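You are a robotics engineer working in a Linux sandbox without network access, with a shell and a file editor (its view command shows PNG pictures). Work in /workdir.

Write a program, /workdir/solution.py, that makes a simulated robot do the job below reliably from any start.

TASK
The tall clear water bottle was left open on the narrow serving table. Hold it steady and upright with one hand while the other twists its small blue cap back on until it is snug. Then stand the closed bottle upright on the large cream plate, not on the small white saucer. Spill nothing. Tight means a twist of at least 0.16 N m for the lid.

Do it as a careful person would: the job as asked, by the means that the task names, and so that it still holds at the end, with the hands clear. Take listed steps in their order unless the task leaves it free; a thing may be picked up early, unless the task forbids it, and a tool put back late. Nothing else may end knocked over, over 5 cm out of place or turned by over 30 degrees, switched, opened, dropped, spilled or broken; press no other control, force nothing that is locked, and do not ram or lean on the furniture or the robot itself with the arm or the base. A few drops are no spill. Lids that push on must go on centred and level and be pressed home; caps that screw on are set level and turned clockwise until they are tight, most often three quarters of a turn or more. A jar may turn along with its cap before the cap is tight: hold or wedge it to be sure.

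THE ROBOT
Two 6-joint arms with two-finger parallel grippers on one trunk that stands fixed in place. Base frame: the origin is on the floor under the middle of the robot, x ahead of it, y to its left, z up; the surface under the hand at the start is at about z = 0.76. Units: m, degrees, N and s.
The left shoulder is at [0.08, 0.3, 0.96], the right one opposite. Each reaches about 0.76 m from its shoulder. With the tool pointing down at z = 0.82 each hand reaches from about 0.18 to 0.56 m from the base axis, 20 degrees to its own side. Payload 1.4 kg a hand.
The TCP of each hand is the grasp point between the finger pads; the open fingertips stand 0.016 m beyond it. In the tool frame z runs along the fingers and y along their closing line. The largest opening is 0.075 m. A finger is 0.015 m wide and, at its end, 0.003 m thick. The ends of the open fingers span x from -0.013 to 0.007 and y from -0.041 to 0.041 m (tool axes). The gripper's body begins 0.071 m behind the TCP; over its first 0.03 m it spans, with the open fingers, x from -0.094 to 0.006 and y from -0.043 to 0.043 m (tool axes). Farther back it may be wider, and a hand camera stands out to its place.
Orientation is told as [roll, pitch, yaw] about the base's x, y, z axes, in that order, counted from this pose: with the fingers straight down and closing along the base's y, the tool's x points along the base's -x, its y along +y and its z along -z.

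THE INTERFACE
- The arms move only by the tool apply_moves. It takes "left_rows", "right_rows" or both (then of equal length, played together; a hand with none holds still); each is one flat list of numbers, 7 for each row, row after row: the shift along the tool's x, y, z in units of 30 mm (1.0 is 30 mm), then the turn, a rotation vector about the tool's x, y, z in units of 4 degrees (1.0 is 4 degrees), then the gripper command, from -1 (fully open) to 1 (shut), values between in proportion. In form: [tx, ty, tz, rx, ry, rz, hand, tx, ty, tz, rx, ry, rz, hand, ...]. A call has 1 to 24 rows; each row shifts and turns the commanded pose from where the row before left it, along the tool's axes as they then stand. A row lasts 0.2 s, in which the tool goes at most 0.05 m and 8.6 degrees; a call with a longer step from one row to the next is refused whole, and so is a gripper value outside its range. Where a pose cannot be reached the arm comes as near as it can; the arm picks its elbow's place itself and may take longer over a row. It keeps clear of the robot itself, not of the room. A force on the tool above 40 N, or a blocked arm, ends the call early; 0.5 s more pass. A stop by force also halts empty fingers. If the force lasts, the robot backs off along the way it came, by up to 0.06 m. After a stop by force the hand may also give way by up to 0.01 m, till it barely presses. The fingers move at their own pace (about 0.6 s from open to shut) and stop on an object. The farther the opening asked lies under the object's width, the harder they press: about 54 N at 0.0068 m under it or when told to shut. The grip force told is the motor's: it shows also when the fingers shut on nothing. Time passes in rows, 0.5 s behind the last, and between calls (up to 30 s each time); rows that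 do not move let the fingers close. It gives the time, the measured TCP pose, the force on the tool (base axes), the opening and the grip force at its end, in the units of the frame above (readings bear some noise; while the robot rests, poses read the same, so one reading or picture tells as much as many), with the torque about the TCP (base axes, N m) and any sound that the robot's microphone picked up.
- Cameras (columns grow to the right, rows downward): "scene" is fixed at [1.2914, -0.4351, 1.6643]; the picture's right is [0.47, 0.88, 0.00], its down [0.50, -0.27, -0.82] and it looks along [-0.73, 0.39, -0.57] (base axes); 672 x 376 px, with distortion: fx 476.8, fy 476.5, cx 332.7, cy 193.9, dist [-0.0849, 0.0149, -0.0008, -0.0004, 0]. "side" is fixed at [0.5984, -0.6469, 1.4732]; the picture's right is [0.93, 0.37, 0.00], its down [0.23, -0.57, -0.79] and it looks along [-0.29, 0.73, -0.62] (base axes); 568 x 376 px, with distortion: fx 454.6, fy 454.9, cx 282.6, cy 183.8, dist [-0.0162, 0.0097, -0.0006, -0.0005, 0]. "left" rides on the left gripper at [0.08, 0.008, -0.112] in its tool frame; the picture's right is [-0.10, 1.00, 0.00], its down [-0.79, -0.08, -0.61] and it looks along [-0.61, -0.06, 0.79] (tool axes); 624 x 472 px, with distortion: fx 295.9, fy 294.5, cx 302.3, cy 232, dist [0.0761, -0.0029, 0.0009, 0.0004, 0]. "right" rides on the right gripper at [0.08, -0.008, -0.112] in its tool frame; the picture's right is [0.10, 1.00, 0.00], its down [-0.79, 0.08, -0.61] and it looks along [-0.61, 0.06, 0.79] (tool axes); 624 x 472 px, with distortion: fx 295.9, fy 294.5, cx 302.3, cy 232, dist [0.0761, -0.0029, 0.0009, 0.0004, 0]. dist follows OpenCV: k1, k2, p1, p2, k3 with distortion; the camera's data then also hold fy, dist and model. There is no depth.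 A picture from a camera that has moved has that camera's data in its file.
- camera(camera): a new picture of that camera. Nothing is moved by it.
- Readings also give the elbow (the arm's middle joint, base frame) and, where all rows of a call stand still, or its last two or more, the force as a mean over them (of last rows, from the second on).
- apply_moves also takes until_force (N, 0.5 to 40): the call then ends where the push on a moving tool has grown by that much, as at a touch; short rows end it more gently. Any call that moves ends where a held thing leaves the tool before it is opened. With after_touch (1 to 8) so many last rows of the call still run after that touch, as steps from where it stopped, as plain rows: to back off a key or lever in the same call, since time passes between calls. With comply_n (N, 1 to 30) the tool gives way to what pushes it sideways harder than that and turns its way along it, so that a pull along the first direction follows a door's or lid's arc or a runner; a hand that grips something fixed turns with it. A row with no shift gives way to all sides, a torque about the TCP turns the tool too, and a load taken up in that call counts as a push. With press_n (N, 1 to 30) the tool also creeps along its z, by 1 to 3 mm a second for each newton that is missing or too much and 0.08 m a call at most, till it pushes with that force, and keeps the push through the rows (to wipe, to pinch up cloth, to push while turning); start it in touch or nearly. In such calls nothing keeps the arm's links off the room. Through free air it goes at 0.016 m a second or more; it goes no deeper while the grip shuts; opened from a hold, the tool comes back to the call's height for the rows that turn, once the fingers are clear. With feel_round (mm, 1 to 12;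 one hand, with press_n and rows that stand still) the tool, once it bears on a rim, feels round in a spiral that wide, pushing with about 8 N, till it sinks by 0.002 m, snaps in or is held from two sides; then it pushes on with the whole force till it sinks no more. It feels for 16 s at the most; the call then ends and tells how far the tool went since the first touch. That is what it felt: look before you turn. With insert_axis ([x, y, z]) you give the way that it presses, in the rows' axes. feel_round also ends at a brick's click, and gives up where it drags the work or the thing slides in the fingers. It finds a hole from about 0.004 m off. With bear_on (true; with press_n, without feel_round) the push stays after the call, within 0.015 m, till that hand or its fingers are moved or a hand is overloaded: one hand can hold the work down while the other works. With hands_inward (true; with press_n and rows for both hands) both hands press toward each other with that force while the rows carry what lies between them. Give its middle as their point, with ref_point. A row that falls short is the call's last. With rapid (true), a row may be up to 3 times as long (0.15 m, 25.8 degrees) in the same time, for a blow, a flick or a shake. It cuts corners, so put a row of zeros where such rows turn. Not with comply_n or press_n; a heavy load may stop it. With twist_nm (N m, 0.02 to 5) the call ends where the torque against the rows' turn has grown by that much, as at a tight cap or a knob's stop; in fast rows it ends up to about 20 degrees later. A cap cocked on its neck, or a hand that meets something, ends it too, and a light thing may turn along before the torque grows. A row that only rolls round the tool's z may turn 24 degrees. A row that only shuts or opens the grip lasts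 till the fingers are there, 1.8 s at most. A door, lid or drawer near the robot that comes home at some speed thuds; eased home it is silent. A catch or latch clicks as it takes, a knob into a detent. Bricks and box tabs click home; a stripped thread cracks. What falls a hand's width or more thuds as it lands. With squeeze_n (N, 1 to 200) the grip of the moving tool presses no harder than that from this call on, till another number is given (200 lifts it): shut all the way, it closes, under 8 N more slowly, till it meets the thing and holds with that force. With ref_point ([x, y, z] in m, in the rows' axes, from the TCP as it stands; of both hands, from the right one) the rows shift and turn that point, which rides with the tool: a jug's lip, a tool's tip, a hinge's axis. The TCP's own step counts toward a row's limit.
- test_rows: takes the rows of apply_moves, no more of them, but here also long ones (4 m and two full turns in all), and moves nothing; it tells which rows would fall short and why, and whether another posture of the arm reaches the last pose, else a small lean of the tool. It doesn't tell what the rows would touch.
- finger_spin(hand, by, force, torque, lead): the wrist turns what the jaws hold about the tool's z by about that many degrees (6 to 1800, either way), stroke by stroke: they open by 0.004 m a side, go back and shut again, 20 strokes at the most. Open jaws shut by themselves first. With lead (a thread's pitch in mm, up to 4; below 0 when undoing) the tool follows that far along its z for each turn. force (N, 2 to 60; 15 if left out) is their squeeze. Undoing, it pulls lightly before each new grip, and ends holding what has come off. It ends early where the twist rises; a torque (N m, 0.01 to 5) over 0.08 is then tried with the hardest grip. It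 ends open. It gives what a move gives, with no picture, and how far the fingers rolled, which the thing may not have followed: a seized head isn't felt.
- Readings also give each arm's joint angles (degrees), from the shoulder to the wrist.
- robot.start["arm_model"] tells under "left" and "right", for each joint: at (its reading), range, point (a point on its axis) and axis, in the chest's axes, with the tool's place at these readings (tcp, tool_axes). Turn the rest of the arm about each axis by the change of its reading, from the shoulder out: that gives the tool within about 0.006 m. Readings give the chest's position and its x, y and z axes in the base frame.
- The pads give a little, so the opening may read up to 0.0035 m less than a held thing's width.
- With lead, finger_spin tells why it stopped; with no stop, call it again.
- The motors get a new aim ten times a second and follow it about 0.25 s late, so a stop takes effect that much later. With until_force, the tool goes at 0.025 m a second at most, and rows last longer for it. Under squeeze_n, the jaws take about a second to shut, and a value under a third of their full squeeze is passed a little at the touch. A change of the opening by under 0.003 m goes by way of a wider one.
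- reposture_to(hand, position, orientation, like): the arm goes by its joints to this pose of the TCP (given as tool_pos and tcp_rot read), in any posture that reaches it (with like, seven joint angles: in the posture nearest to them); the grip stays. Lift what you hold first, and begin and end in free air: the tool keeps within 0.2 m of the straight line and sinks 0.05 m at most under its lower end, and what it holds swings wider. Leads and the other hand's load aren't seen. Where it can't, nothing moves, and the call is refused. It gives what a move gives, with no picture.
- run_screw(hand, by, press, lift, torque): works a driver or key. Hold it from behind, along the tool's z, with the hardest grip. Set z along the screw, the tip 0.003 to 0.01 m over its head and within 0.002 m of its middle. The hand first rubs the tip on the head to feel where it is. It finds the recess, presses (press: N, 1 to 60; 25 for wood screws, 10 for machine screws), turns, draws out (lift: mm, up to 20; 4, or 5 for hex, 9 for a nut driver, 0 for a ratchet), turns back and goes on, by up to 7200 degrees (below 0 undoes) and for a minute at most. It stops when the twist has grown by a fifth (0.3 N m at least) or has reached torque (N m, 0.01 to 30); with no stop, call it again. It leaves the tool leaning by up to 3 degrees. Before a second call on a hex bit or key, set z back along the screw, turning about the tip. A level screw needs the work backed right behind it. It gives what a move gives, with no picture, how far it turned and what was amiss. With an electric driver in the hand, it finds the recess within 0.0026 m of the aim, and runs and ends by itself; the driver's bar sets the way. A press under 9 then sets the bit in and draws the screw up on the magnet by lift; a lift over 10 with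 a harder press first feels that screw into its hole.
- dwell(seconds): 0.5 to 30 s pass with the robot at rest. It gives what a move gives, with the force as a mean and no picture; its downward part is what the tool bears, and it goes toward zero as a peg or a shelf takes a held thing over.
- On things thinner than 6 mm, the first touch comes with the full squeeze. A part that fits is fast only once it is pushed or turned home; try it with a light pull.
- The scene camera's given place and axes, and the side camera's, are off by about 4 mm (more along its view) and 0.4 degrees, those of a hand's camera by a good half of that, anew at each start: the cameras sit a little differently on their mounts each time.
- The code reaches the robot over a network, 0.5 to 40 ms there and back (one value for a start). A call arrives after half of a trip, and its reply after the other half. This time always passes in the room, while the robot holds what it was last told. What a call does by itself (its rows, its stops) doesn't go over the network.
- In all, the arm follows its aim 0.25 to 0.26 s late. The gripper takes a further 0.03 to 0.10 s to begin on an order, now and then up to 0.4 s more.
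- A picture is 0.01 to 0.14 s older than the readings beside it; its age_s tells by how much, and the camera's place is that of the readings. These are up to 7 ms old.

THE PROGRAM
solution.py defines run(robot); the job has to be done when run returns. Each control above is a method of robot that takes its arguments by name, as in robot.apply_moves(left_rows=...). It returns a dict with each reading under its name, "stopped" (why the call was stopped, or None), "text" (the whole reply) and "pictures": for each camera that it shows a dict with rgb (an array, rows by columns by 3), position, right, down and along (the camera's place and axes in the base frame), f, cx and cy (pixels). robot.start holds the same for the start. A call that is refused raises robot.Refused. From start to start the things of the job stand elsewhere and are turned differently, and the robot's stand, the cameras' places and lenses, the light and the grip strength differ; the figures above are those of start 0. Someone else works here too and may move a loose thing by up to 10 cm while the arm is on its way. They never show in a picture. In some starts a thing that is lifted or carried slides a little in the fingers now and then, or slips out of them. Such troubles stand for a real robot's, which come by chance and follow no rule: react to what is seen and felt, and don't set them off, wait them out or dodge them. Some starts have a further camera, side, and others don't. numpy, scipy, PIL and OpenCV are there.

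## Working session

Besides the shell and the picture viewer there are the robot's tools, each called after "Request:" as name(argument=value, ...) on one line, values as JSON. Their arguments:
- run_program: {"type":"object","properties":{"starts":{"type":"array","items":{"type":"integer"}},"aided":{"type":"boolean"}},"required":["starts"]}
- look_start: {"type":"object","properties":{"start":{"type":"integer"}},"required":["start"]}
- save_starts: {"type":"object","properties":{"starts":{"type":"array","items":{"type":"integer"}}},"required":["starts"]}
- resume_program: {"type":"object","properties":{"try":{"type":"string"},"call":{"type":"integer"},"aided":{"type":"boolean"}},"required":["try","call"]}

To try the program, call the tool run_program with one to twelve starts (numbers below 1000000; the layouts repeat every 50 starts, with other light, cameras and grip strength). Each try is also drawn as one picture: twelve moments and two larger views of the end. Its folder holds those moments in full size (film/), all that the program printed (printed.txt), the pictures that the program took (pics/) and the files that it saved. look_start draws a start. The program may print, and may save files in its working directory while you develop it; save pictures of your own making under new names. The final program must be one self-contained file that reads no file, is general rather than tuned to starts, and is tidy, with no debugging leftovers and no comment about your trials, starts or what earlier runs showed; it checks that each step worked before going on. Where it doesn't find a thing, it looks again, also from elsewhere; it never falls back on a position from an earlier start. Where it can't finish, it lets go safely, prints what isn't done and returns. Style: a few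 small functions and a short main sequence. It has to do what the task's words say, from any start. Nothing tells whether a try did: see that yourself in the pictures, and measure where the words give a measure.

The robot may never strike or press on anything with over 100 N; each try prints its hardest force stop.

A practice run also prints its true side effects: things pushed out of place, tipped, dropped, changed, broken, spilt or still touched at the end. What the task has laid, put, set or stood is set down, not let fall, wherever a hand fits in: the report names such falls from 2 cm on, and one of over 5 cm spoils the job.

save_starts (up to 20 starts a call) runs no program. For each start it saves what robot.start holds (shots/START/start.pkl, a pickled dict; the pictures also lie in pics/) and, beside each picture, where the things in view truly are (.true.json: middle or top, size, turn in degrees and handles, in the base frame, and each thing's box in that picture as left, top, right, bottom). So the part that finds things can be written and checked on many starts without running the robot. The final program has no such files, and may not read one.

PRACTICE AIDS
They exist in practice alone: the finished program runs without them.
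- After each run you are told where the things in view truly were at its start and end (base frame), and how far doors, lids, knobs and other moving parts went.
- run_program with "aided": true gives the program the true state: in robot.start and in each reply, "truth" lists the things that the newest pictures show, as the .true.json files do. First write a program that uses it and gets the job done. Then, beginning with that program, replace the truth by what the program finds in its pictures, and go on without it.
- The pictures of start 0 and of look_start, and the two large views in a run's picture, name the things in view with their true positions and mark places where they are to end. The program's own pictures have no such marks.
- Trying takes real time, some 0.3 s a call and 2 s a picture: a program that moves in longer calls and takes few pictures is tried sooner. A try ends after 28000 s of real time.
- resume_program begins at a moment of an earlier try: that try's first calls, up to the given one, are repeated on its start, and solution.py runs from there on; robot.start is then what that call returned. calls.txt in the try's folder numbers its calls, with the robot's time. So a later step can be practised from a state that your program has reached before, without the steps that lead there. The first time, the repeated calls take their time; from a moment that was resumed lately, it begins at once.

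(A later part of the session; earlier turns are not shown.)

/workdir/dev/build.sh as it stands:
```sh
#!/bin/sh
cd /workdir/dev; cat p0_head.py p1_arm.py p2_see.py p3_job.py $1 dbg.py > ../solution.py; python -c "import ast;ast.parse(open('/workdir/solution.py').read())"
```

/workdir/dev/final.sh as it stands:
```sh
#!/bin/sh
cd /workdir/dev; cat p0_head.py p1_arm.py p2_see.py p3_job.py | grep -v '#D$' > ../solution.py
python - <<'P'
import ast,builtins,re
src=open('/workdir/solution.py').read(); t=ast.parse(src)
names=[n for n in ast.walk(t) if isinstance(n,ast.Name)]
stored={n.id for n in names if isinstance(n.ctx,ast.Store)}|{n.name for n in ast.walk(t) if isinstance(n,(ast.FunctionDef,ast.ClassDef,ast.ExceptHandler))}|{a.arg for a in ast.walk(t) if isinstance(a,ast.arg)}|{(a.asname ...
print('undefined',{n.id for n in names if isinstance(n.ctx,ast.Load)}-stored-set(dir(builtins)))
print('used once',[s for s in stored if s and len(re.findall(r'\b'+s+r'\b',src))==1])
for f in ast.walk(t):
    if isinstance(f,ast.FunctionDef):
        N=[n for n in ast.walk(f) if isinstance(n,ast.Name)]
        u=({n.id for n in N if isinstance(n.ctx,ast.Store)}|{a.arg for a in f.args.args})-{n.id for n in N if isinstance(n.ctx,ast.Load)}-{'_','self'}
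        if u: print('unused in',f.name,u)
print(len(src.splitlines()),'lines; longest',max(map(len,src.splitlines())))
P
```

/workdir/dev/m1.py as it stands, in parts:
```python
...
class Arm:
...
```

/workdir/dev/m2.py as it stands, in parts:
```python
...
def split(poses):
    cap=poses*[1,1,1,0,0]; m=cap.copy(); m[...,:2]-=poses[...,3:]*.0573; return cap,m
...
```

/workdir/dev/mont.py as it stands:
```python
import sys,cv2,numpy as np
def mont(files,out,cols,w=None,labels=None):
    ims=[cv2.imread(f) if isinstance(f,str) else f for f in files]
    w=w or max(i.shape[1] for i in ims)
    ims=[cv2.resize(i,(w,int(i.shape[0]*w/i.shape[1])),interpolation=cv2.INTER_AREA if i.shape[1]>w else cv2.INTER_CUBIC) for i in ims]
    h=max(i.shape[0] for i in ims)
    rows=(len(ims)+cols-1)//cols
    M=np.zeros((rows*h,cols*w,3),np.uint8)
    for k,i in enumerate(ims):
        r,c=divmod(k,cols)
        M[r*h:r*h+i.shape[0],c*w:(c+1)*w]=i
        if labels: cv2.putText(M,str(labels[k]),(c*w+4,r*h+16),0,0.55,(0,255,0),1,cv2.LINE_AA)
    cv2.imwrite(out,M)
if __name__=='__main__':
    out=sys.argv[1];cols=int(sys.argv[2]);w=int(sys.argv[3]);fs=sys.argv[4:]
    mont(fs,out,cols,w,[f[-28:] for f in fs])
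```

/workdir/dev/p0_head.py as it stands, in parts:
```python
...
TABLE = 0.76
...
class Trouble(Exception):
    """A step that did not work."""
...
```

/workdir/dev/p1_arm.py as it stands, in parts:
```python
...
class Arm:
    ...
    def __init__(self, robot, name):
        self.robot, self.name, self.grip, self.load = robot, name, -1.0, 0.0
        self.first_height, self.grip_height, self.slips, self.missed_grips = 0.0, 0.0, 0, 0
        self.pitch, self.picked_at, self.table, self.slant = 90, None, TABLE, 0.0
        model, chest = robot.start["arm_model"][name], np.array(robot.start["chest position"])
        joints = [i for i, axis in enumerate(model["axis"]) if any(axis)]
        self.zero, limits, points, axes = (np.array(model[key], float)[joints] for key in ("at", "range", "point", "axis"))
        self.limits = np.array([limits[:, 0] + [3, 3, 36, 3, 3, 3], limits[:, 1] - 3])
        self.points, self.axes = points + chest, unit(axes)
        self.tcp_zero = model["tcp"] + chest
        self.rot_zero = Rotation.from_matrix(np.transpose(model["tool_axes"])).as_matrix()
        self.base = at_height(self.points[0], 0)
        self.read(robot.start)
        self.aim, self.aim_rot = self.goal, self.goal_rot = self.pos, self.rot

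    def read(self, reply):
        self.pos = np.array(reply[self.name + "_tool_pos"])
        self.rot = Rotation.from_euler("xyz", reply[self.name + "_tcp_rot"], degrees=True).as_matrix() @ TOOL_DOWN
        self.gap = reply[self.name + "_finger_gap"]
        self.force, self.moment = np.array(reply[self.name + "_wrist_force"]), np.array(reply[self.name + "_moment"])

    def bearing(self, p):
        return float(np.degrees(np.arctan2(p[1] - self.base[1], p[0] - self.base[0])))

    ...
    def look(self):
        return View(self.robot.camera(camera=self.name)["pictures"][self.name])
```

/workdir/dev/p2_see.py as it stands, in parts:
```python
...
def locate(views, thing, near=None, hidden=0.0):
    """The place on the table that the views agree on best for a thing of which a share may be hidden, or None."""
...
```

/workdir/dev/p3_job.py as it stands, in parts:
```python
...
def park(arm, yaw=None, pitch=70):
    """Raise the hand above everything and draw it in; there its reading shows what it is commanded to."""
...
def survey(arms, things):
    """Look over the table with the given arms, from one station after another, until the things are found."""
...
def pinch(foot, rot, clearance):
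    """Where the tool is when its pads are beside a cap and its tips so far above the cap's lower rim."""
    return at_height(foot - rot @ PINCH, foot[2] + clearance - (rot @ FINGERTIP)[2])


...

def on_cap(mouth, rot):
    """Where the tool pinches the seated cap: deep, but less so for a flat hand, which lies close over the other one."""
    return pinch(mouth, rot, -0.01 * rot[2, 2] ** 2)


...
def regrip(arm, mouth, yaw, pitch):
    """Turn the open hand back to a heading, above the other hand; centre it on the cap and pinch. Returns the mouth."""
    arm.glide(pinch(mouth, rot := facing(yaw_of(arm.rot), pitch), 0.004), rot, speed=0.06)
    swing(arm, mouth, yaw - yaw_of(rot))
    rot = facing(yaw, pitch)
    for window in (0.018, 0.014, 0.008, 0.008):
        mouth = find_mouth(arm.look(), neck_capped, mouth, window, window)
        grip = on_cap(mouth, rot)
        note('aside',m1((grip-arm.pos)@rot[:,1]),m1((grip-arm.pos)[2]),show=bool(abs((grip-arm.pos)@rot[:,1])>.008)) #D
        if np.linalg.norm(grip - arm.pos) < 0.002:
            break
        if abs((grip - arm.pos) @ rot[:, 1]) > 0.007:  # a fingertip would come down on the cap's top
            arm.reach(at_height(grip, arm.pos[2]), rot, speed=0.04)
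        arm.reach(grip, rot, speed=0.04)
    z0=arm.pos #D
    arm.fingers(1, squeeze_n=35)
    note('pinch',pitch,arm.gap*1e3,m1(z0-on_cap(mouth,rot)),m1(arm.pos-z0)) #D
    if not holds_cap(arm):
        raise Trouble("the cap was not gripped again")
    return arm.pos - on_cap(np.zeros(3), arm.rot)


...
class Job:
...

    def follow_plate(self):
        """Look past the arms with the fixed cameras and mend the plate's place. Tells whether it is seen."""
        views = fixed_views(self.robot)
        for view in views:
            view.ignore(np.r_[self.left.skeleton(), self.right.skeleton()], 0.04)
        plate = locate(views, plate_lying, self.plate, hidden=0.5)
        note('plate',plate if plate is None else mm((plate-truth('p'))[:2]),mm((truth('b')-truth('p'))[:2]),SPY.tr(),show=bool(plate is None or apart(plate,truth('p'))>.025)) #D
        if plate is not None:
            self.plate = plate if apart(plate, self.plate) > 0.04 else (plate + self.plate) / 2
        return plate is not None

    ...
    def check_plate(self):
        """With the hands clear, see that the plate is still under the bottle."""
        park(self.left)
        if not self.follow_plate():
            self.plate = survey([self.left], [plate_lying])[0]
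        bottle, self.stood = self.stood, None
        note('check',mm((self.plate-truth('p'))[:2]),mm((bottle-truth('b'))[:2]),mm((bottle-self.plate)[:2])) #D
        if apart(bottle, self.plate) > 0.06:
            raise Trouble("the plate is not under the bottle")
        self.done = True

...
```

```bash
cd /workdir/dev; mkdir -p bak12; cp p0_head.py p1_arm.py p2_see.py p3_job.py bak12/
python - <<'E'
def sub(f,*pairs):
    s=open(f).read()
    for a,b in pairs:
        assert s.count(a)==1,(a,s.count(a))
        s=s.replace(a,b)
    open(f,'w').write(s)
sub('p1_arm.py',("self.pitch, self.picked_at, self.table, self.slant = 90, None, TABLE, 0.0","self.pitch, self.picked_at, self.table, self.slant, self.deeper = 90, None, TABLE, 0.0, 0.0"))
sub('p3_job.py',
("def on_cap(mouth, rot):","def on_cap(mouth, rot, deeper=0.0):"),
("    return pinch(mouth, rot, -0.01 * rot[2, 2] ** 2)","    return pinch(mouth, rot, -min(0.01 * rot[2, 2] ** 2 + deeper, 0.01))"),
("grip = on_cap(mouth, rot)\n","grip = on_cap(mouth, rot, arm.deeper)\n"),
("m1(z0-on_cap(mouth,rot)),m1(arm.pos-z0)) #D\n","m1(z0-grip),m1(arm.pos-z0),m1(arm.deeper),show=bool(arm.gap<.03)) #D\n    if arm.gap < 0.03:  # only the very tips are on the cap, or they have missed it\n        arm.deeper += 0.002\n"),
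("    return arm.pos - on_cap(np.zeros(3), arm.rot)\n","    return arm.pos - arm.rot @ rot.T @ (grip - mouth)\n"),
('''    def follow_plate(self):
        """Look past the arms with the fixed cameras and mend the plate's place. Tells whether it is seen."""
''','''    def follow_plate(self, *hand_views):
        """Look past the arms with the fixed cameras and mend the plate's place. Tells whether it is seen."""
'''),
("plate = locate(views, plate_lying, self.plate, hidden=0.5)","plate = locate([*views, *hand_views], plate_lying, self.plate, hidden=0.5)"),
('''        """With the hands clear, see that the plate is still under the bottle."""
        park(self.left)
        if not self.follow_plate():
            self.plate = survey([self.left], [plate_lying])[0]
''','''        """With the hands clear, look from one place after another to see that the plate is still under the bottle."""
        left, views = self.left, []
        for aside, pitch in ((0, 78), (0, 88), (-20, 84), (20, 66)):
            park(left, left.bearing(self.stood) + aside, pitch)
            views.append(left.look())
            if self.follow_plate(*views):
                break
        else:
            raise Trouble("the plate is not seen")
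'''))
E
grep -n "def pinch" -A4 p3_job.py; tail -22 p3_job.py
```

```text
235:def pinch(foot, rot, clearance):
236-    """Where the tool is when its pads are beside a cap and its tips so far above the cap's lower rim."""
237-    return at_height(foot - rot @ PINCH, foot[2] + clearance - (rot @ FINGERTIP)[2])
238-
239-
    except Exception as trouble:
        print("Trouble:", trouble)
        if not isinstance(trouble,Trouble): traceback.print_exc(file=sys.stdout) #D
        note('TROUBLE',trouble,SPY.tr()) #D
        return False
    return True


def run(robot):
    job, troubles = Job(robot), 0
    for _ in range(60):
        if not attempt(job.next_step()):
            troubles += 1
            attempt(job.back_off)
        if job.done or troubles == 16:
            break
    attempt(job.leave)
    fixed_views(robot);note('time',SPY.last['time']) #D
    if job.done:
        print("Done: the closed bottle stands on the plate.")
    else:
        print("Not done: standing the bottle on the plate" + ("." if job.tight else ", and tightening its cap."))
```

```bash
cd /workdir/dev; sed -i 's/    return arm.pos - arm.rot @ rot.T @ (grip - mouth)/    return mouth + arm.pos - grip/' p3_job.py
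cat > x_deep.py <<'E'


_init=Arm.__init__
def _deep(self,*a):
    _init(self,*a); self.deeper=0.01
Arm.__init__=_deep
E
./build.sh x_deep.py
```

```text
(no output)
```

Request:
run_program(starts=[8024,8049,8013,8046,8002,8021,8032,6038], aided=true)

```text
start 8024: the program ran to its end; ended at 321 s after 337 calls; force stops 0; side effects: none; picture: runs/093_start8024/film.png
truly, at the start (base frame, m): water bottle middle [0.575, 0.04, 0.866], turned 93.0 degrees; side plate middle [0.364, 0.363, 0.77], turned 55.0 degrees; cloth napkin middle [0.724, 0.369, 0.768]; lid middle [0.669, -0.061, 0.766], turned -45.0 degrees; paper tissue middle [0.498, 0.655, 0.763]
truly, at the end (base frame, m): water bottle middle [0.363, 0.358, 0.873], turned 177.0 degrees; side plate middle [0.364, 0.363, 0.77], turned 55.0 degrees; lid middle [0.363, 0.358, 0.976], turned 151.0 degrees
[92 p25] SEATED after 1 want [0.8,0.0] B[506,98,867]t0 C[506,98,973]t0y-24
The cap is tight after 267 degrees, with 0.43 N m at the wrist.
Done: the closed bottle stands on the plate.

start 8049: the program ran to its end; ended at 331 s after 317 calls; force stops 0; side effects: none; picture: runs/093_start8049/film.png
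truly, at the start (base frame, m): water bottle middle [0.524, -0.267, 0.866], turned -38.0 degrees; side plate middle [0.569, 0.377, 0.77], turned -44.0 degrees; lid middle [0.63, -0.229, 0.766], turned -90.0 degrees
truly, at the end (base frame, m): water bottle middle [0.581, 0.376, 0.873], turned 27.0 degrees; side plate middle [0.569, 0.377, 0.77], turned -44.0 degrees; lid middle [0.581, 0.376, 0.976], turned 66.0 degrees
[42 p13] TEXT bear ['stopped in row 6 (right hand): the arm was blocked; the comm']
[43 p13] TEXT bear ['stopped in row 11 (right hand): the arm was blocked; the com']
[46 p13] TEXT bear ['stopped in row 5 (right hand): the arm was blocked; the comm']
[47 p13] SLID 3 61.8 B[530,-181,867]t1 C[630,-229,766]t0y-90
Trouble: the bottle slipped in the hand
[52 p13] RESYNC right [5,2,0]
[152 p39] SEATED after 1 want [0.8,0.0] B[536,-101,867]t0 C[536,-101,973]t0y-74
The cap is tight after 267 degrees, with 0.70 N m at the wrist.
Done: the closed bottle stands on the plate.

start 8013: the program ran to its end; ended at 450 s after 419 calls; force stops 0; side effects: none; picture: runs/093_start8013/film.png
truly, at the start (base frame, m): water bottle middle [0.29, 0.161, 0.866], turned 62.0 degrees; side plate middle [0.041, 0.595, 0.77], turned -178.0 degrees; lid middle [0.52, 0.088, 0.766], turned -45.0 degrees; cloth napkin middle [0.724, 0.369, 0.768]; paper tissue middle [0.498, 0.655, 0.763]
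truly, at the end (base frame, m): water bottle middle [0.048, 0.587, 0.873], turned -142.0 degrees; side plate middle [0.041, 0.595, 0.77], turned -178.0 degrees; lid middle [0.048, 0.587, 0.976], turned -117.0 degrees
[46 p13] SLID 72 45.5 B[307,162,869]t9 C[520,88,766]t0y-45
Trouble: the bottle slipped in the hand
[89 p26] SLID 57 57.7 B[310,178,868]t5 C[520,88,766]t0y-45
Trouble: the bottle slipped in the hand
[222 p59] SEATED after 2 want [0.8,0.0] B[396,168,867]t1 C[397,167,973]t1y-27
The cap is tight after 275 degrees, with 0.70 N m at the wrist.
[382 p92] watch 0.75 10.0 0.0 true 10.5
Done: the closed bottle stands on the plate.

start 8046: the program ran to its end; ended at 300 s after 294 calls; force stops 0; side effects: none; picture: runs/093_start8046/film.png
truly, at the start (base frame, m): water bottle middle [0.467, 0.014, 0.866], turned -110.0 degrees; side plate middle [0.124, 0.58, 0.77], turned -2.0 degrees; lid middle [0.617, 0.062, 0.766], turned -45.0 degrees; cloth napkin middle [0.759, 0.405, 0.768]; paper tissue middle [0.533, 0.69, 0.763]
truly, at the end (base frame, m): water bottle middle [0.141, 0.573, 0.873], turned 45.0 degrees; side plate middle [0.124, 0.58, 0.77], turned -2.0 degrees; lid middle [0.141, 0.573, 0.976], turned -118.0 degrees
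[123 p32] SEATED after 7 want [0.8,0.0] B[397,107,867]t1 C[398,108,973]t1y-29
The cap is tight after 268 degrees, with 0.67 N m at the wrist.
[250 p56] watch 0.69 7.0 -1.5 true -0.3
Done: the closed bottle stands on the plate.

start 8002: the program ran to its end; ended at 263 s after 245 calls; force stops 0; side effects: none; picture: runs/093_start8002/film.png
truly, at the start (base frame, m): water bottle middle [0.504, -0.282, 0.866], turned 118.0 degrees; side plate middle [0.582, 0.335, 0.77], turned 47.0 degrees; lid middle [0.63, -0.293, 0.766], turned -90.0 degrees
truly, at the end (base frame, m): water bottle middle [0.587, 0.329, 0.873], turned 168.0 degrees; side plate middle [0.582, 0.335, 0.77], turned 47.0 degrees; lid middle [0.587, 0.329, 0.976], turned 64.0 degrees
[135 p34] SEATED after 3 want [0.8,0.0] B[509,-154,867]t0 C[509,-153,973]t1y-74
The cap is tight after 271 degrees, with 0.59 N m at the wrist.
[213 p53] watch 0.63 8.7 0.0 true 4.6
Done: the closed bottle stands on the plate.

start 8021: the program ran to its end; ended at 257 s after 257 calls; force stops 0; side effects: none; picture: runs/093_start8021/film.png
truly, at the start (base frame, m): water bottle middle [0.505, -0.244, 0.866], turned -79.0 degrees; side plate middle [0.669, 0.359, 0.77], turned 48.0 degrees; lid middle [0.63, -0.28, 0.766], turned -90.0 degrees
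truly, at the end (base frame, m): water bottle middle [0.661, 0.355, 0.873], turned -23.0 degrees; side plate middle [0.669, 0.359, 0.77], turned 48.0 degrees; lid middle [0.661, 0.355, 0.976], turned 66.0 degrees
[110 p28] SEATED after 3 want [1.0,-0.2] B[525,-130,867]t0 C[525,-130,973]t1y-73
The cap is tight after 270 degrees, with 0.62 N m at the wrist.
Done: the closed bottle stands on the plate.

start 8032: the program ran to its end; ended at 219 s after 208 calls; force stops 0; side effects: none; picture: runs/093_start8032/film.png
truly, at the start (base frame, m): water bottle middle [0.406, -0.194, 0.866], turned 73.0 degrees; side plate middle [0.403, 0.287, 0.77], turned 99.0 degrees; lid middle [0.446, -0.34, 0.766], turned -90.0 degrees; cloth napkin middle [0.823, -0.251, 0.768]
truly, at the end (base frame, m): water bottle middle [0.397, 0.27, 0.873], turned 172.0 degrees; side plate middle [0.403, 0.287, 0.77], turned 99.0 degrees; lid middle [0.397, 0.27, 0.976], turned 121.0 degrees
[110 p28] SEATED after 7 want [-0.8,-0.8] B[407,-195,867]t1 C[406,-194,973]t1y-67
The cap is tight after 273 degrees, with 0.49 N m at the wrist.
[163 p38] plate None [1,-485] B[404,-198,867]t2 C[401,-199,971]t2y22
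[185 p49] watch 0.8 11.5 0.0 true 10.7
[193 p54] plate None [-6,-19] B[397,268,905]t1 C[397,266,1008]t1y121
Done: the closed bottle stands on the plate.

start 6038: the program ran to its end; ended at 207 s after 196 calls; force stops 0; side effects: none; picture: runs/093_start6038/film.png
truly, at the start (base frame, m): water bottle middle [0.433, -0.15, 0.866], turned -57.0 degrees; side plate middle [0.436, 0.168, 0.77], turned 101.0 degrees; lid middle [0.43, -0.364, 0.766], turned -90.0 degrees; cloth napkin middle [0.773, -0.201, 0.768]
truly, at the end (base frame, m): water bottle middle [0.455, 0.159, 0.873], turned -5.0 degrees; side plate middle [0.436, 0.168, 0.77], turned 101.0 degrees; lid middle [0.455, 0.159, 0.976], turned 84.0 degrees
[86 p21] SEATED after 1 want [0.8,0.0] B[434,-150,867]t0 C[435,-150,973]t0y-58
The cap is tight after 275 degrees, with 0.57 N m at the wrist.
[160 p34] plate None [-1,-320] B[435,-152,867]t2 C[436,-156,971]t2y31
[163 p35] TEXT bear ['stopped in row 6 (left hand): the arm was blocked; the comma']
[188 p45] RESYNC left [4,-5,4]
Done: the closed bottle stands on the plate.
```

```bash
cd /workdir/dev; for s in 8024 8049 8013 8046 8021; do echo == $s; grep -h "ranges\|pinch\|stroke" ../runs/093_start$s/notes.txt | cut -c1-170; done; echo == old 8049;  grep -h "ranges\|pinch\|stroke" ../runs/092_start8049/notes.txt | cut -c1-170; grep -h "\] check" ../runs/093*/notes.txt
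```

```text
== 8024
[93 p26] ranges 42 [71.000,36.000] -24.07
[94 p26] stroke False 4.83 [0.12] 30.4 B[506,98,866]t0 C[506,98,973]t0y-29
[115 p30] pinch 42 30.2 [-0.3,0.1,1.9] [0.1,0.2,0.8] 10.0
[116 p30] stroke False 34.39 [0.11] 30.1 B[506,98,867]t0 C[506,98,973]t0y-63
[140 p34] pinch 42 30.4 [-0.2,0.4,-0.1] [0.9,-0.5,1.3] 10.0
[141 p34] stroke False 34.26 [0.13] 30.4 B[506,98,867]t0 C[507,97,972]t1y-97
[166 p38] pinch 42 30.6 [-0.4,0.1,-1.6] [0.6,0.5,3.9] 10.0
[167 p38] stroke False 34.25 [0.15] 30.6 B[506,98,867]t0 C[507,98,972]t1y-131
[191 p42] pinch 42 30.3 [0.2,0.4,3.2] [-0.4,-0.1,-4.3] 10.0
[192 p42] stroke False 34.23 [0.09] 30.3 B[507,98,867]t0 C[508,98,972]t1y-166
[217 p46] pinch 42 30.6 [0.7,-0.1,3.6] [-0.3,0.3,-1.8] 10.0
[218 p46] stroke False 34.14 [0.16] 30.6 B[507,99,867]t1 C[509,98,971]t1y160
[242 p50] pinch 42 30.3 [-0.4,-0.8,2.1] [0.1,0.1,0.1] 10.0
[243 p50] stroke False 33.87 [0.14] 30.3 B[508,99,867]t1 C[509,99,971]t1y127
[266 p54] pinch 42 30.7 [0.2,0.1,1.0] [-0.2,0.5,-0.5] 10.0
[267 p54] stroke False 34.0 [0.13] 30.6 B[508,99,867]t1 C[510,99,971]t1y93
[291 p58] pinch 42 30.0 [-0.6,-0.2,2.4] [0.5,1.8,-0.1] 10.0
[295 p58] stroke True 23.26 [-0.10,0.37,0.37,0.43] 30.0 B[508,99,867]t1 C[509,99,970]t1y71
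== 8049
[153 p40] ranges 42 [74.000,14.000] -40.94
[154 p40] stroke False 8.48 [0.12] 30.5 B[536,-101,867]t0 C[536,-101,973]t0y-83
[177 p44] pinch 42 31.1 [-0.3,-0.5,0.9] [1.3,-0.6,0.2] 10.0
[178 p44] stroke False 59.67 [0.20] 30.8 B[538,-100,867]t1 C[539,-97,973]t2y-142
[193 p47] pinch 42 31.0 [1.4,-0.3,0.8] [-1.0,1.1,0.2] 10.0
[194 p47] stroke False 59.63 [0.18] 30.8 B[539,-99,867]t2 C[540,-95,972]t2y158
[209 p50] pinch 42 31.4 [0.9,-0.9,-0.6] [-0.3,0.5,0.7] 10.0
[210 p50] stroke False 59.32 [0.17] 30.6 B[539,-99,867]t2 C[540,-96,971]t2y96
[231 p54] pinch 42 31.3 [-0.7,-0.3,-0.6] [0.2,-0.5,2.8] 10.0
[232 p54] stroke False 59.05 [0.26] 30.8 B[540,-98,867]t2 C[541,-94,971]t3y36
[260 p58] pinch 42 31.2 [0.4,0.1,0.2] [-0.1,0.4,0.3] 10.0
[266 p58] stroke True 21.13 [-0.18,0.26,0.36,0.36,0.41,0.70] 31.2 B[539,-100,867]t1 C[539,-97,970]t2y15
== 8013
[223 p60] ranges 42 [63.000,18.000] -53.81
[224 p60] stroke False 35.98 [0.06] 30.3 B[396,168,867]t1 C[397,167,973]t1y-63
[249 p64] pinch 42 30.6 [1.1,0.3,-1.2] [0.2,-0.2,0.0] 10.0
[250 p64] stroke False 44.7 [0.07] 30.4 B[394,167,867]t0 C[394,167,972]t0y-108
[275 p68] pinch 42 30.7 [-0.3,-0.7,-1.5] [0.4,-1.1,0.6] 10.0
[276 p68] stroke False 44.72 [0.10] 30.7 B[394,166,867]t0 C[394,167,972]t0y-154
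[301 p72] pinch 42 30.9 [-0.3,0.0,0.2] [1.5,-0.6,0.2] 10.0
[302 p72] stroke False 45.28 [0.11] 31.0 B[394,166,867]t1 C[393,167,971]t1y162
[316 p75] pinch 42 30.6 [1.5,-0.1,1.2] [0.5,-0.3,-0.4] 10.0
[317 p75] stroke False 44.96 [0.13] 30.6 B[394,167,867]t1 C[395,168,971]t1y117
[337 p79] pinch 42 30.6 [-0.4,0.0,-1.8] [1.1,-1.4,0.3] 10.0
[341 p79] stroke True 49.65 [0.10,0.31,0.34,0.40] 30.6 B[393,166,867]t1 C[393,167,970]t1y67
[352 p81] pinch 42 30.4 [-0.1,-0.6,1.0] [1.2,0.3,2.7] 10.0
[357 p81] stroke True 7.07 [-0.17,0.23,0.36,0.41,0.70] 30.4 B[393,166,867]t1 C[392,167,970]t1y60
== 8046
[124 p33] ranges 42 [56.000,1.000] -60.79
[125 p33] stroke False 47.72 [0.12] 30.4 B[398,109,867]t2 C[400,111,973]t2y-78
[150 p37] pinch 42 30.6 [-1.0,-0.7,2.3] [-0.6,0.8,-1.4] 10.0
[151 p37] stroke False 55.09 [0.16] 30.6 B[399,109,867]t2 C[401,112,972]t2y-133
[176 p41] pinch 42 30.6 [-0.6,-1.6,3.4] [-1.2,1.3,-0.2] 10.0
[177 p41] stroke False 54.97 [0.10] 30.6 B[400,110,867]t2 C[402,114,972]t2y171
[202 p45] pinch 42 31.1 [-0.9,-1.4,2.3] [-3.2,-1.7,-2.9] 10.0
[203 p45] stroke False 54.75 [0.13] 31.0 B[400,109,867]t2 C[401,112,971]t2y115
[227 p49] pinch 42 30.6 [-1.2,-1.8,2.4] [-2.6,-1.3,-3.3] 10.0
[233 p49] stroke True 55.09 [-0.20,0.39,0.38,0.38,0.38,0.67] 30.6 B[396,108,867]t2 C[398,112,971]t3y59
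== 8021
[111 p29] ranges 54 [75.000,15.000] -42.58
[112 p29] stroke False 4.19 [0.12] 30.6 B[525,-130,867]t0 C[525,-130,973]t0y-77
[122 p31] pinch 54 30.5 [-0.4,0.1,-1.5] [-1.0,0.2,-0.1] 10.0
[123 p31] stroke False 59.58 [0.13] 30.4 B[525,-131,867]t1 C[524,-129,973]t1y-137
[145 p35] pinch 54 30.7 [-0.1,0.1,-0.9] [-1.2,-0.2,0.0] 10.0
[146 p35] stroke False 59.9 [0.14] 30.7 B[526,-130,867]t1 C[525,-129,972]t1y163
[163 p39] pinch 54 30.7 [0.8,-1.2,-1.1] [-2.2,0.0,-0.1] 10.0
[164 p39] stroke False 59.85 [0.13] 30.7 B[526,-130,867]t0 C[526,-129,971]t1y101
[186 p43] pinch 54 30.5 [0.2,-0.0,-1.0] [0.0,-0.1,2.2] 10.0
[187 p43] stroke False 59.54 [0.12] 30.4 B[526,-131,867]t1 C[525,-129,971]t1y43
[197 p45] pinch 54 30.7 [0.2,-0.5,-1.3] [-1.0,0.3,1.3] 10.0
[205 p45] stroke True 26.84 [-0.08,0.20,0.33,0.33,0.38,0.37,0.31,0.62] 30.7 B[525,-131,867]t1 C[524,-131,970]t1y16
== old 8049
[164 p41] ranges 42 [74.000,14.000] -40.88
[165 p41] stroke False 8.11 [0.02] 30.7 B[534,-101,867]t0 C[534,-101,973]t0y-83
[189 p45] pinch 42 31.5 [0.4,-0.3,-0.8] [0.2,-0.9,0.2]
[190 p45] stroke False 59.67 [0.19] 30.6 B[536,-100,867]t2 C[535,-96,973]t2y-142
[217 p49] pinch 42 30.9 [-0.5,-0.5,0.7] [-0.3,0.5,0.0]
[218 p49] stroke False 60.09 [0.18] 30.4 B[537,-98,867]t3 C[536,-93,972]t3y156
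[243 p53] pinch 42 30.3 [-0.3,-0.9,2.2] [0.1,0.7,0.2]
[244 p53] stroke False 59.54 [0.20] 30.2 B[538,-97,868]t3 C[538,-91,972]t4y96
[268 p57] pinch 42 30.6 [-0.5,-0.8,0.5] [-0.1,0.0,0.3]
[269 p57] stroke False 59.58 [0.25] 30.6 B[539,-97,868]t3 C[538,-91,971]t4y35
[293 p61] pinch 42 30.2 [0.1,0.4,3.2] [-0.5,0.3,-1.4]
[297 p61] stroke True 17.7 [-0.16,0.35,0.38,0.43] 30.2 B[537,-99,867]t2 C[535,-96,971]t2y16
[192 p48] check [4,-5] [-13,-19] [2,-23]
[241 p66] check [1,-1] [-0,6] [4,1]
[415 p108] check [4,-7] [-3,-0] [0,-1]
[253 p67] check [-4,5] [-1,1] [-5,-8]
[333 p75] check [-1,-3] [-5,3] [-5,1]
[204 p58] check [-7,-1] [1,-2] [2,-18]
[290 p75] check [9,4] [4,-2] [12,-13]
[313 p79] check [-0,6] [-6,-2] [6,-8]
```

```bash
cd /workdir/dev; sed -i 's/-min(0.01 \* rot\[2, 2\] \*\* 2 + deeper, 0.01))/-min(0.002 + 0.01 * rot[2, 2] ** 2 + deeper, 0.01))/' p3_job.py; ./final.sh; cp ../solution.py final_v5.py; diff final_v4.py final_v5.py
```

```text
undefined set()
used once []
1061 lines; longest 131
67c67
<         self.pitch, self.picked_at, self.table, self.slant = 90, None, TABLE, 0.0
---
>         self.pitch, self.picked_at, self.table, self.slant, self.deeper = 90, None, TABLE, 0.0, 0.0
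790c790
< def on_cap(mouth, rot):
---
> def on_cap(mouth, rot, deeper=0.0):
792c792
<     return pinch(mouth, rot, -0.01 * rot[2, 2] ** 2)
---
>     return pinch(mouth, rot, -min(0.002 + 0.01 * rot[2, 2] ** 2 + deeper, 0.01))
834c834
<         grip = on_cap(mouth, rot)
---
>         grip = on_cap(mouth, rot, arm.deeper)
840a841,842
>     if arm.gap < 0.03:  # only the very tips are on the cap, or they have missed it
>         arm.deeper += 0.002
843c845
<     return arm.pos - on_cap(np.zeros(3), arm.rot)
---
>     return mouth + arm.pos - grip
962c964
<     def follow_plate(self):
---
>     def follow_plate(self, *hand_views):
967c969
<         plate = locate(views, plate_lying, self.plate, hidden=0.5)
---
>         plate = locate([*views, *hand_views], plate_lying, self.plate, hidden=0.5)
1000,1003c1002,1010
<         """With the hands clear, see that the plate is still under the bottle."""
<         park(self.left)
<         if not self.follow_plate():
<             self.plate = survey([self.left], [plate_lying])[0]
---
>         """With the hands clear, look from one place after another to see that the plate is still under the bottle."""
>         left, views = self.left, []
>         for aside, pitch in ((0, 78), (0, 88), (-20, 84), (20, 66)):
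>             park(left, left.bearing(self.stood) + aside, pitch)
>             views.append(left.look())
>             if self.follow_plate(*views):
>                 break
>         else:
>             raise Trouble("the plate is not seen")
```

Request:
run_program(starts=[9024,9049,9013,9046,9003,9032,9038,9023,9027,9028,9001,9021])

```text
start 9024: the program ran to its end; ended at 263 s after 267 calls; force stops 0; side effects: none; picture: runs/094_start9024/film.png
truly, at the start (base frame, m): water bottle middle [0.575, 0.04, 0.866], turned 93.0 degrees; side plate middle [0.364, 0.363, 0.77], turned 55.0 degrees; cloth napkin middle [0.724, 0.369, 0.768]; lid middle [0.669, -0.061, 0.766], turned -45.0 degrees; paper tissue middle [0.498, 0.655, 0.763]
truly, at the end (base frame, m): water bottle middle [0.365, 0.365, 0.873], turned -180.0 degrees; side plate middle [0.364, 0.363, 0.77], turned 55.0 degrees; lid middle [0.365, 0.365, 0.976], turned 148.0 degrees
The cap is tight after 277 degrees, with 0.59 N m at the wrist.
Done: the closed bottle stands on the plate.

start 9049: the program ran to its end; ended at 331 s after 331 calls; force stops 0; side effects: none; picture: runs/094_start9049/film.png
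truly, at the start (base frame, m): water bottle middle [0.524, -0.267, 0.866], turned -38.0 degrees; side plate middle [0.569, 0.377, 0.77], turned -44.0 degrees; lid middle [0.63, -0.229, 0.766], turned -90.0 degrees
truly, at the end (base frame, m): water bottle middle [0.571, 0.381, 0.873], turned 28.0 degrees; side plate middle [0.569, 0.377, 0.77], turned -44.0 degrees; lid middle [0.571, 0.381, 0.976], turned 68.0 degrees
The cap is tight after 265 degrees, with 0.66 N m at the wrist.
Done: the closed bottle stands on the plate.

start 9013: the program ran to its end; ended at 341 s after 317 calls; force stops 0; side effects: none; picture: runs/094_start9013/film.png
truly, at the start (base frame, m): water bottle middle [0.29, 0.161, 0.866], turned 62.0 degrees; side plate middle [0.041, 0.595, 0.77], turned -178.0 degrees; lid middle [0.52, 0.088, 0.766], turned -45.0 degrees; cloth napkin middle [0.724, 0.369, 0.768]; paper tissue middle [0.498, 0.655, 0.763]
truly, at the end (base frame, m): water bottle middle [0.05, 0.598, 0.873], turned -117.0 degrees; side plate middle [0.041, 0.595, 0.77], turned -178.0 degrees; lid middle [0.05, 0.598, 0.976], turned -94.0 degrees
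The cap is tight after 272 degrees, with 0.57 N m at the wrist.
Trouble: the bottle slipped in the hand
Done: the closed bottle stands on the plate.

start 9046: the program ran to its end; ended at 367 s after 359 calls; force stops 0; side effects: none; picture: runs/094_start9046/film.png
truly, at the start (base frame, m): water bottle middle [0.467, 0.014, 0.866], turned -110.0 degrees; side plate middle [0.124, 0.58, 0.77], turned -2.0 degrees; lid middle [0.617, 0.062, 0.766], turned -45.0 degrees; cloth napkin middle [0.759, 0.405, 0.768]; paper tissue middle [0.533, 0.69, 0.763]
truly, at the end (base frame, m): water bottle middle [0.144, 0.56, 0.873], turned 43.0 degrees; side plate middle [0.124, 0.58, 0.77], turned -2.0 degrees; lid middle [0.144, 0.56, 0.976], turned -118.0 degrees
Trouble: the bottle slipped in the hand
Trouble: the bottle slipped in the hand
Trouble: the bottle slipped in the hand
The cap is tight after 267 degrees, with 0.56 N m at the wrist.
Trouble: the left hand did not get to its place
Done: the closed bottle stands on the plate.

start 9003: the program ran to its end; ended at 297 s after 282 calls; force stops 0; side effects: none; picture: runs/094_start9003/film.png
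truly, at the start (base frame, m): water bottle middle [0.526, -0.334, 0.866], turned -32.0 degrees; side plate middle [0.442, 0.163, 0.77], turned 81.0 degrees; lid middle [0.48, -0.46, 0.766], turned -90.0 degrees
truly, at the end (base frame, m): water bottle middle [0.453, 0.168, 0.873], turned 24.0 degrees; side plate middle [0.442, 0.163, 0.77], turned 82.0 degrees; lid middle [0.453, 0.168, 0.976], turned 94.0 degrees
The cap is tight after 273 degrees, with 0.50 N m at the wrist.
Done: the closed bottle stands on the plate.

start 9032: the program ran to its end; ended at 241 s after 219 calls; force stops 0; side effects: none; picture: runs/094_start9032/film.png
truly, at the start (base frame, m): water bottle middle [0.406, -0.194, 0.866], turned 73.0 degrees; side plate middle [0.403, 0.287, 0.77], turned 99.0 degrees; lid middle [0.446, -0.34, 0.766], turned -90.0 degrees; cloth napkin middle [0.823, -0.251, 0.768]
truly, at the end (base frame, m): water bottle middle [0.409, 0.288, 0.873], turned 176.0 degrees; side plate middle [0.403, 0.287, 0.77], turned 99.0 degrees; lid middle [0.409, 0.288, 0.976], turned 125.0 degrees
The cap is tight after 275 degrees, with 0.65 N m at the wrist.
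Done: the closed bottle stands on the plate.

start 9038: the program ran to its end; ended at 208 s after 178 calls; force stops 0; side effects: none; picture: runs/094_start9038/film.png
truly, at the start (base frame, m): water bottle middle [0.433, -0.15, 0.866], turned -57.0 degrees; side plate middle [0.436, 0.168, 0.77], turned 101.0 degrees; lid middle [0.43, -0.364, 0.766], turned -90.0 degrees; cloth napkin middle [0.773, -0.201, 0.768]
truly, at the end (base frame, m): water bottle middle [0.468, 0.161, 0.873], turned -11.0 degrees; side plate middle [0.436, 0.168, 0.77], turned 101.0 degrees; lid middle [0.468, 0.161, 0.976], turned 77.0 degrees
The cap is tight after 274 degrees, with 0.56 N m at the wrist.
Done: the closed bottle stands on the plate.

start 9023: the program ran to its end; ended at 204 s after 188 calls; force stops 0; side effects: none; picture: runs/094_start9023/film.png
truly, at the start (base frame, m): water bottle middle [0.449, -0.122, 0.866], turned 168.0 degrees; side plate middle [0.491, 0.292, 0.77], turned 6.0 degrees; lid middle [0.541, -0.34, 0.766], turned -90.0 degrees; cloth napkin middle [0.823, -0.251, 0.768]
truly, at the end (base frame, m): water bottle middle [0.487, 0.293, 0.873], turned -137.0 degrees; side plate middle [0.491, 0.292, 0.77], turned 6.0 degrees; lid middle [0.487, 0.293, 0.976], turned 87.0 degrees
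The cap is tight after 267 degrees, with 0.56 N m at the wrist.
Done: the closed bottle stands on the plate.

start 9027: the program ran to its end; ended at 237 s after 218 calls; force stops 0; side effects: none; picture: runs/094_start9027/film.png
truly, at the start (base frame, m): water bottle middle [0.468, -0.13, 0.866], turned -60.0 degrees; side plate middle [0.545, 0.249, 0.77], turned -1.0 degrees; lid middle [0.55, -0.34, 0.766], turned -90.0 degrees; cloth napkin middle [0.823, -0.251, 0.768]
truly, at the end (base frame, m): water bottle middle [0.541, 0.245, 0.873], turned -21.0 degrees; side plate middle [0.545, 0.249, 0.77], turned -1.0 degrees; lid middle [0.541, 0.245, 0.976], turned 64.0 degrees
The cap is tight after 273 degrees, with 0.59 N m at the wrist.
Done: the closed bottle stands on the plate.

start 9028: the program ran to its end; ended at 270 s after 239 calls; force stops 0; side effects: none; picture: runs/094_start9028/film.png
truly, at the start (base frame, m): water bottle middle [0.543, -0.504, 0.866], turned 117.0 degrees; side plate middle [0.457, 0.17, 0.77], turned -24.0 degrees; lid middle [0.48, -0.587, 0.766], turned -90.0 degrees
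truly, at the end (base frame, m): water bottle middle [0.45, 0.167, 0.873], turned -139.0 degrees; side plate middle [0.457, 0.17, 0.77], turned -24.0 degrees; lid middle [0.45, 0.167, 0.976], turned 101.0 degrees
The cap is tight after 276 degrees, with 0.51 N m at the wrist.
Done: the closed bottle stands on the plate.

start 9001: the program ran to its end; ended at 186 s after 170 calls; force stops 0; side effects: none; picture: runs/094_start9001/film.png
truly, at the start (base frame, m): water bottle middle [0.442, -0.275, 0.866], turned 6.0 degrees; side plate middle [0.414, 0.141, 0.77], turned 5.0 degrees; lid middle [0.438, -0.34, 0.766], turned -90.0 degrees
truly, at the end (base frame, m): water bottle middle [0.428, 0.142, 0.873], turned 66.0 degrees; side plate middle [0.414, 0.141, 0.77], turned 5.0 degrees; lid middle [0.428, 0.142, 0.976], turned 85.0 degrees
The cap is tight after 273 degrees, with 0.49 N m at the wrist.
Done: the closed bottle stands on the plate.

start 9021: the program ran to its end; ended at 370 s after 351 calls; force stops 0; side effects: none; picture: runs/094_start9021/film.png
truly, at the start (base frame, m): water bottle middle [0.505, -0.244, 0.866], turned -79.0 degrees; side plate middle [0.669, 0.359, 0.77], turned 48.0 degrees; lid middle [0.63, -0.28, 0.766], turned -90.0 degrees
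truly, at the end (base frame, m): water bottle middle [0.672, 0.348, 0.873], turned -9.0 degrees; side plate middle [0.669, 0.359, 0.77], turned 48.0 degrees; lid middle [0.672, 0.348, 0.976], turned 68.0 degrees
Trouble: the bottle has slid down in the hand
The cap is tight after 269 degrees, with 0.54 N m at the wrist.
Done: the closed bottle stands on the plate.
```

```bash
cd /workdir/dev; tail -42 ../runs/094_start9046/calls.txt | awk '{printf "%s:%s ", $1, ($4=="camera"?"C":sprintf("%.1f",$2-p)); p=$2}'; echo; ls ../runs/094_start9046/pics/*.png | tail -12 | xargs -n1 basename | tr '\n' ' '; python - <<'E'
import sys,glob,cv2,json,numpy as np; sys.path.insert(0,'/workdir/dev')
from mont import mont
F=sorted(glob.glob('/workdir/runs/094_start9046/pics/*.png'))[-9:]
for f in F:
    if 'left' in f: print(f[-12:],json.load(open(f[:-3]+'json'))['position'])
mont([cv2.imread(f) for f in F],'/workdir/dev/o.png',3,480,[f.split('/')[-1][:-4] for f in F])
E
```

```text
318:C 319:1.9 320:C 321:1.9 322:C 323:2.0 324:C 325:2.1 326:C 327:2.0 328:C 329:2.0 330:C 331:2.0 332:C 333:1.7 334:C 335:2.0 336:C 337:1.9 338:C 339:C 340:C 341:1.9 342:1.6 343:2.2 344:2.5 345:0.8 346:C 347:2.0 348:0.7 349:0.9 350:0.7 351:0.7 352:1.2 353:2.1 354:3.2 355:C 356:C 357:C 358:3.9 359:0.8 
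364_left.png 366_left.png 368_left.png 370_left.png 373_left.png 375_left.png 376_scene.png 377_side.png 383_left.png 393_left.png 394_scene.png 395_side.png 370_left.png [0.2082, 0.4358, 0.8739]
373_left.png [0.2009, 0.4499, 0.8758]
375_left.png [0.1909, 0.4645, 0.8754]
383_left.png [0.2303, 0.4002, 0.8368]
393_left.png [0.0999, 0.4442, 1.1624]
```

View /workdir/dev/o.png

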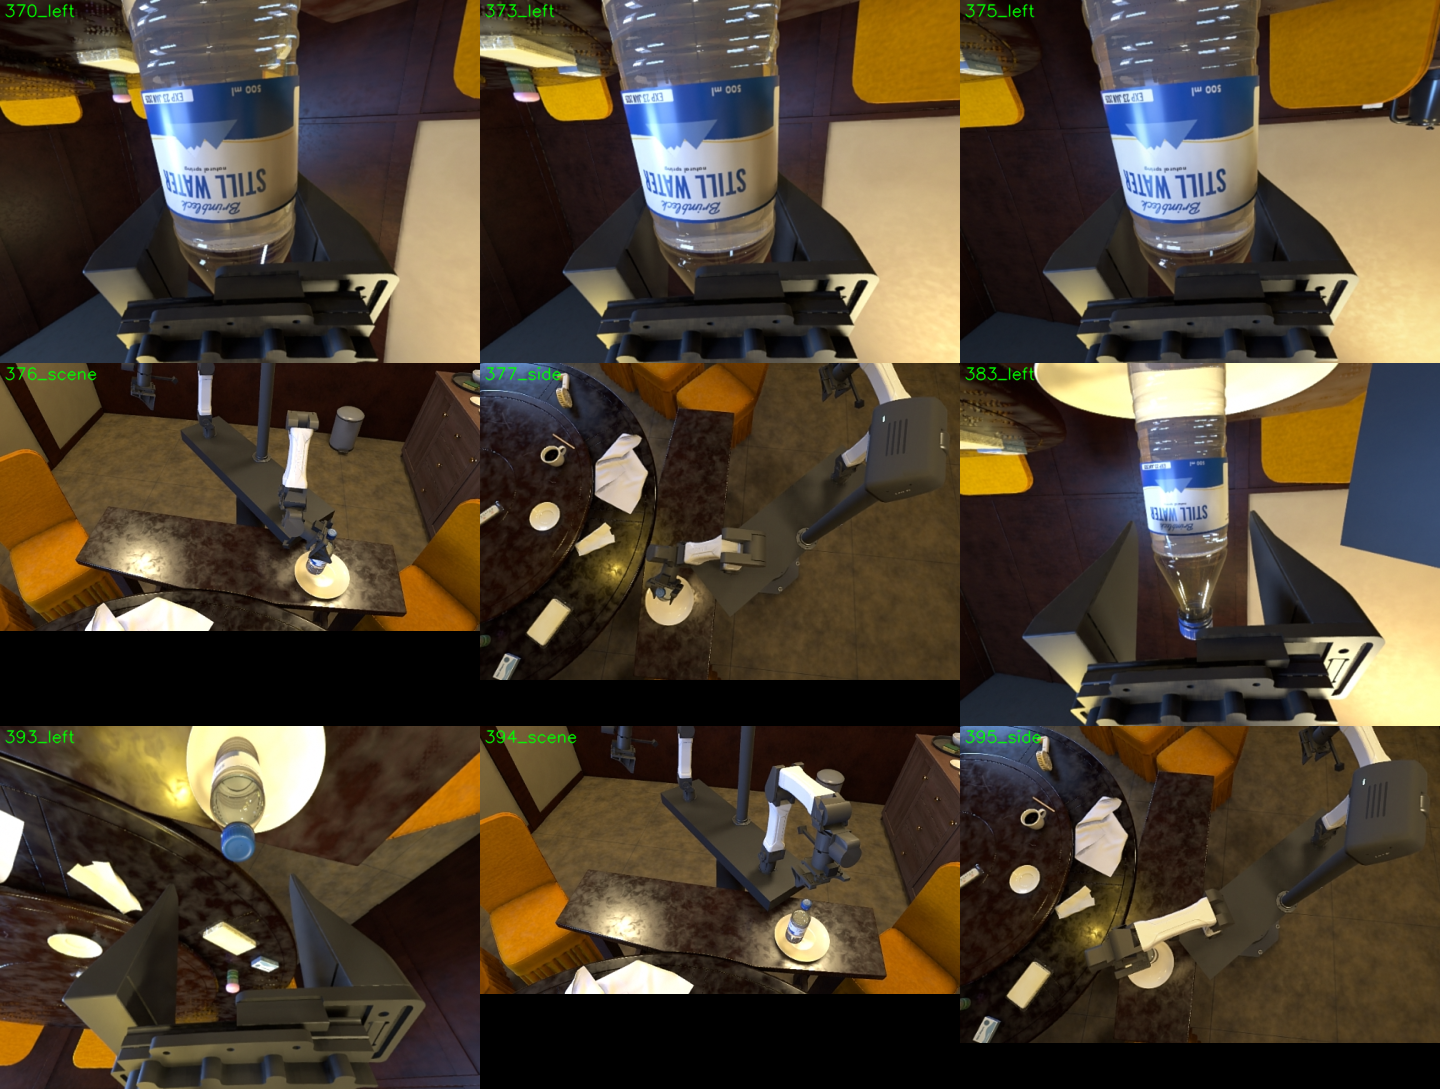

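```bash
cd /workdir; cmp solution.py dev/final_v5.py && echo same; wc solution.py
```

```text
same
 1061  6403 50475 solution.py
```

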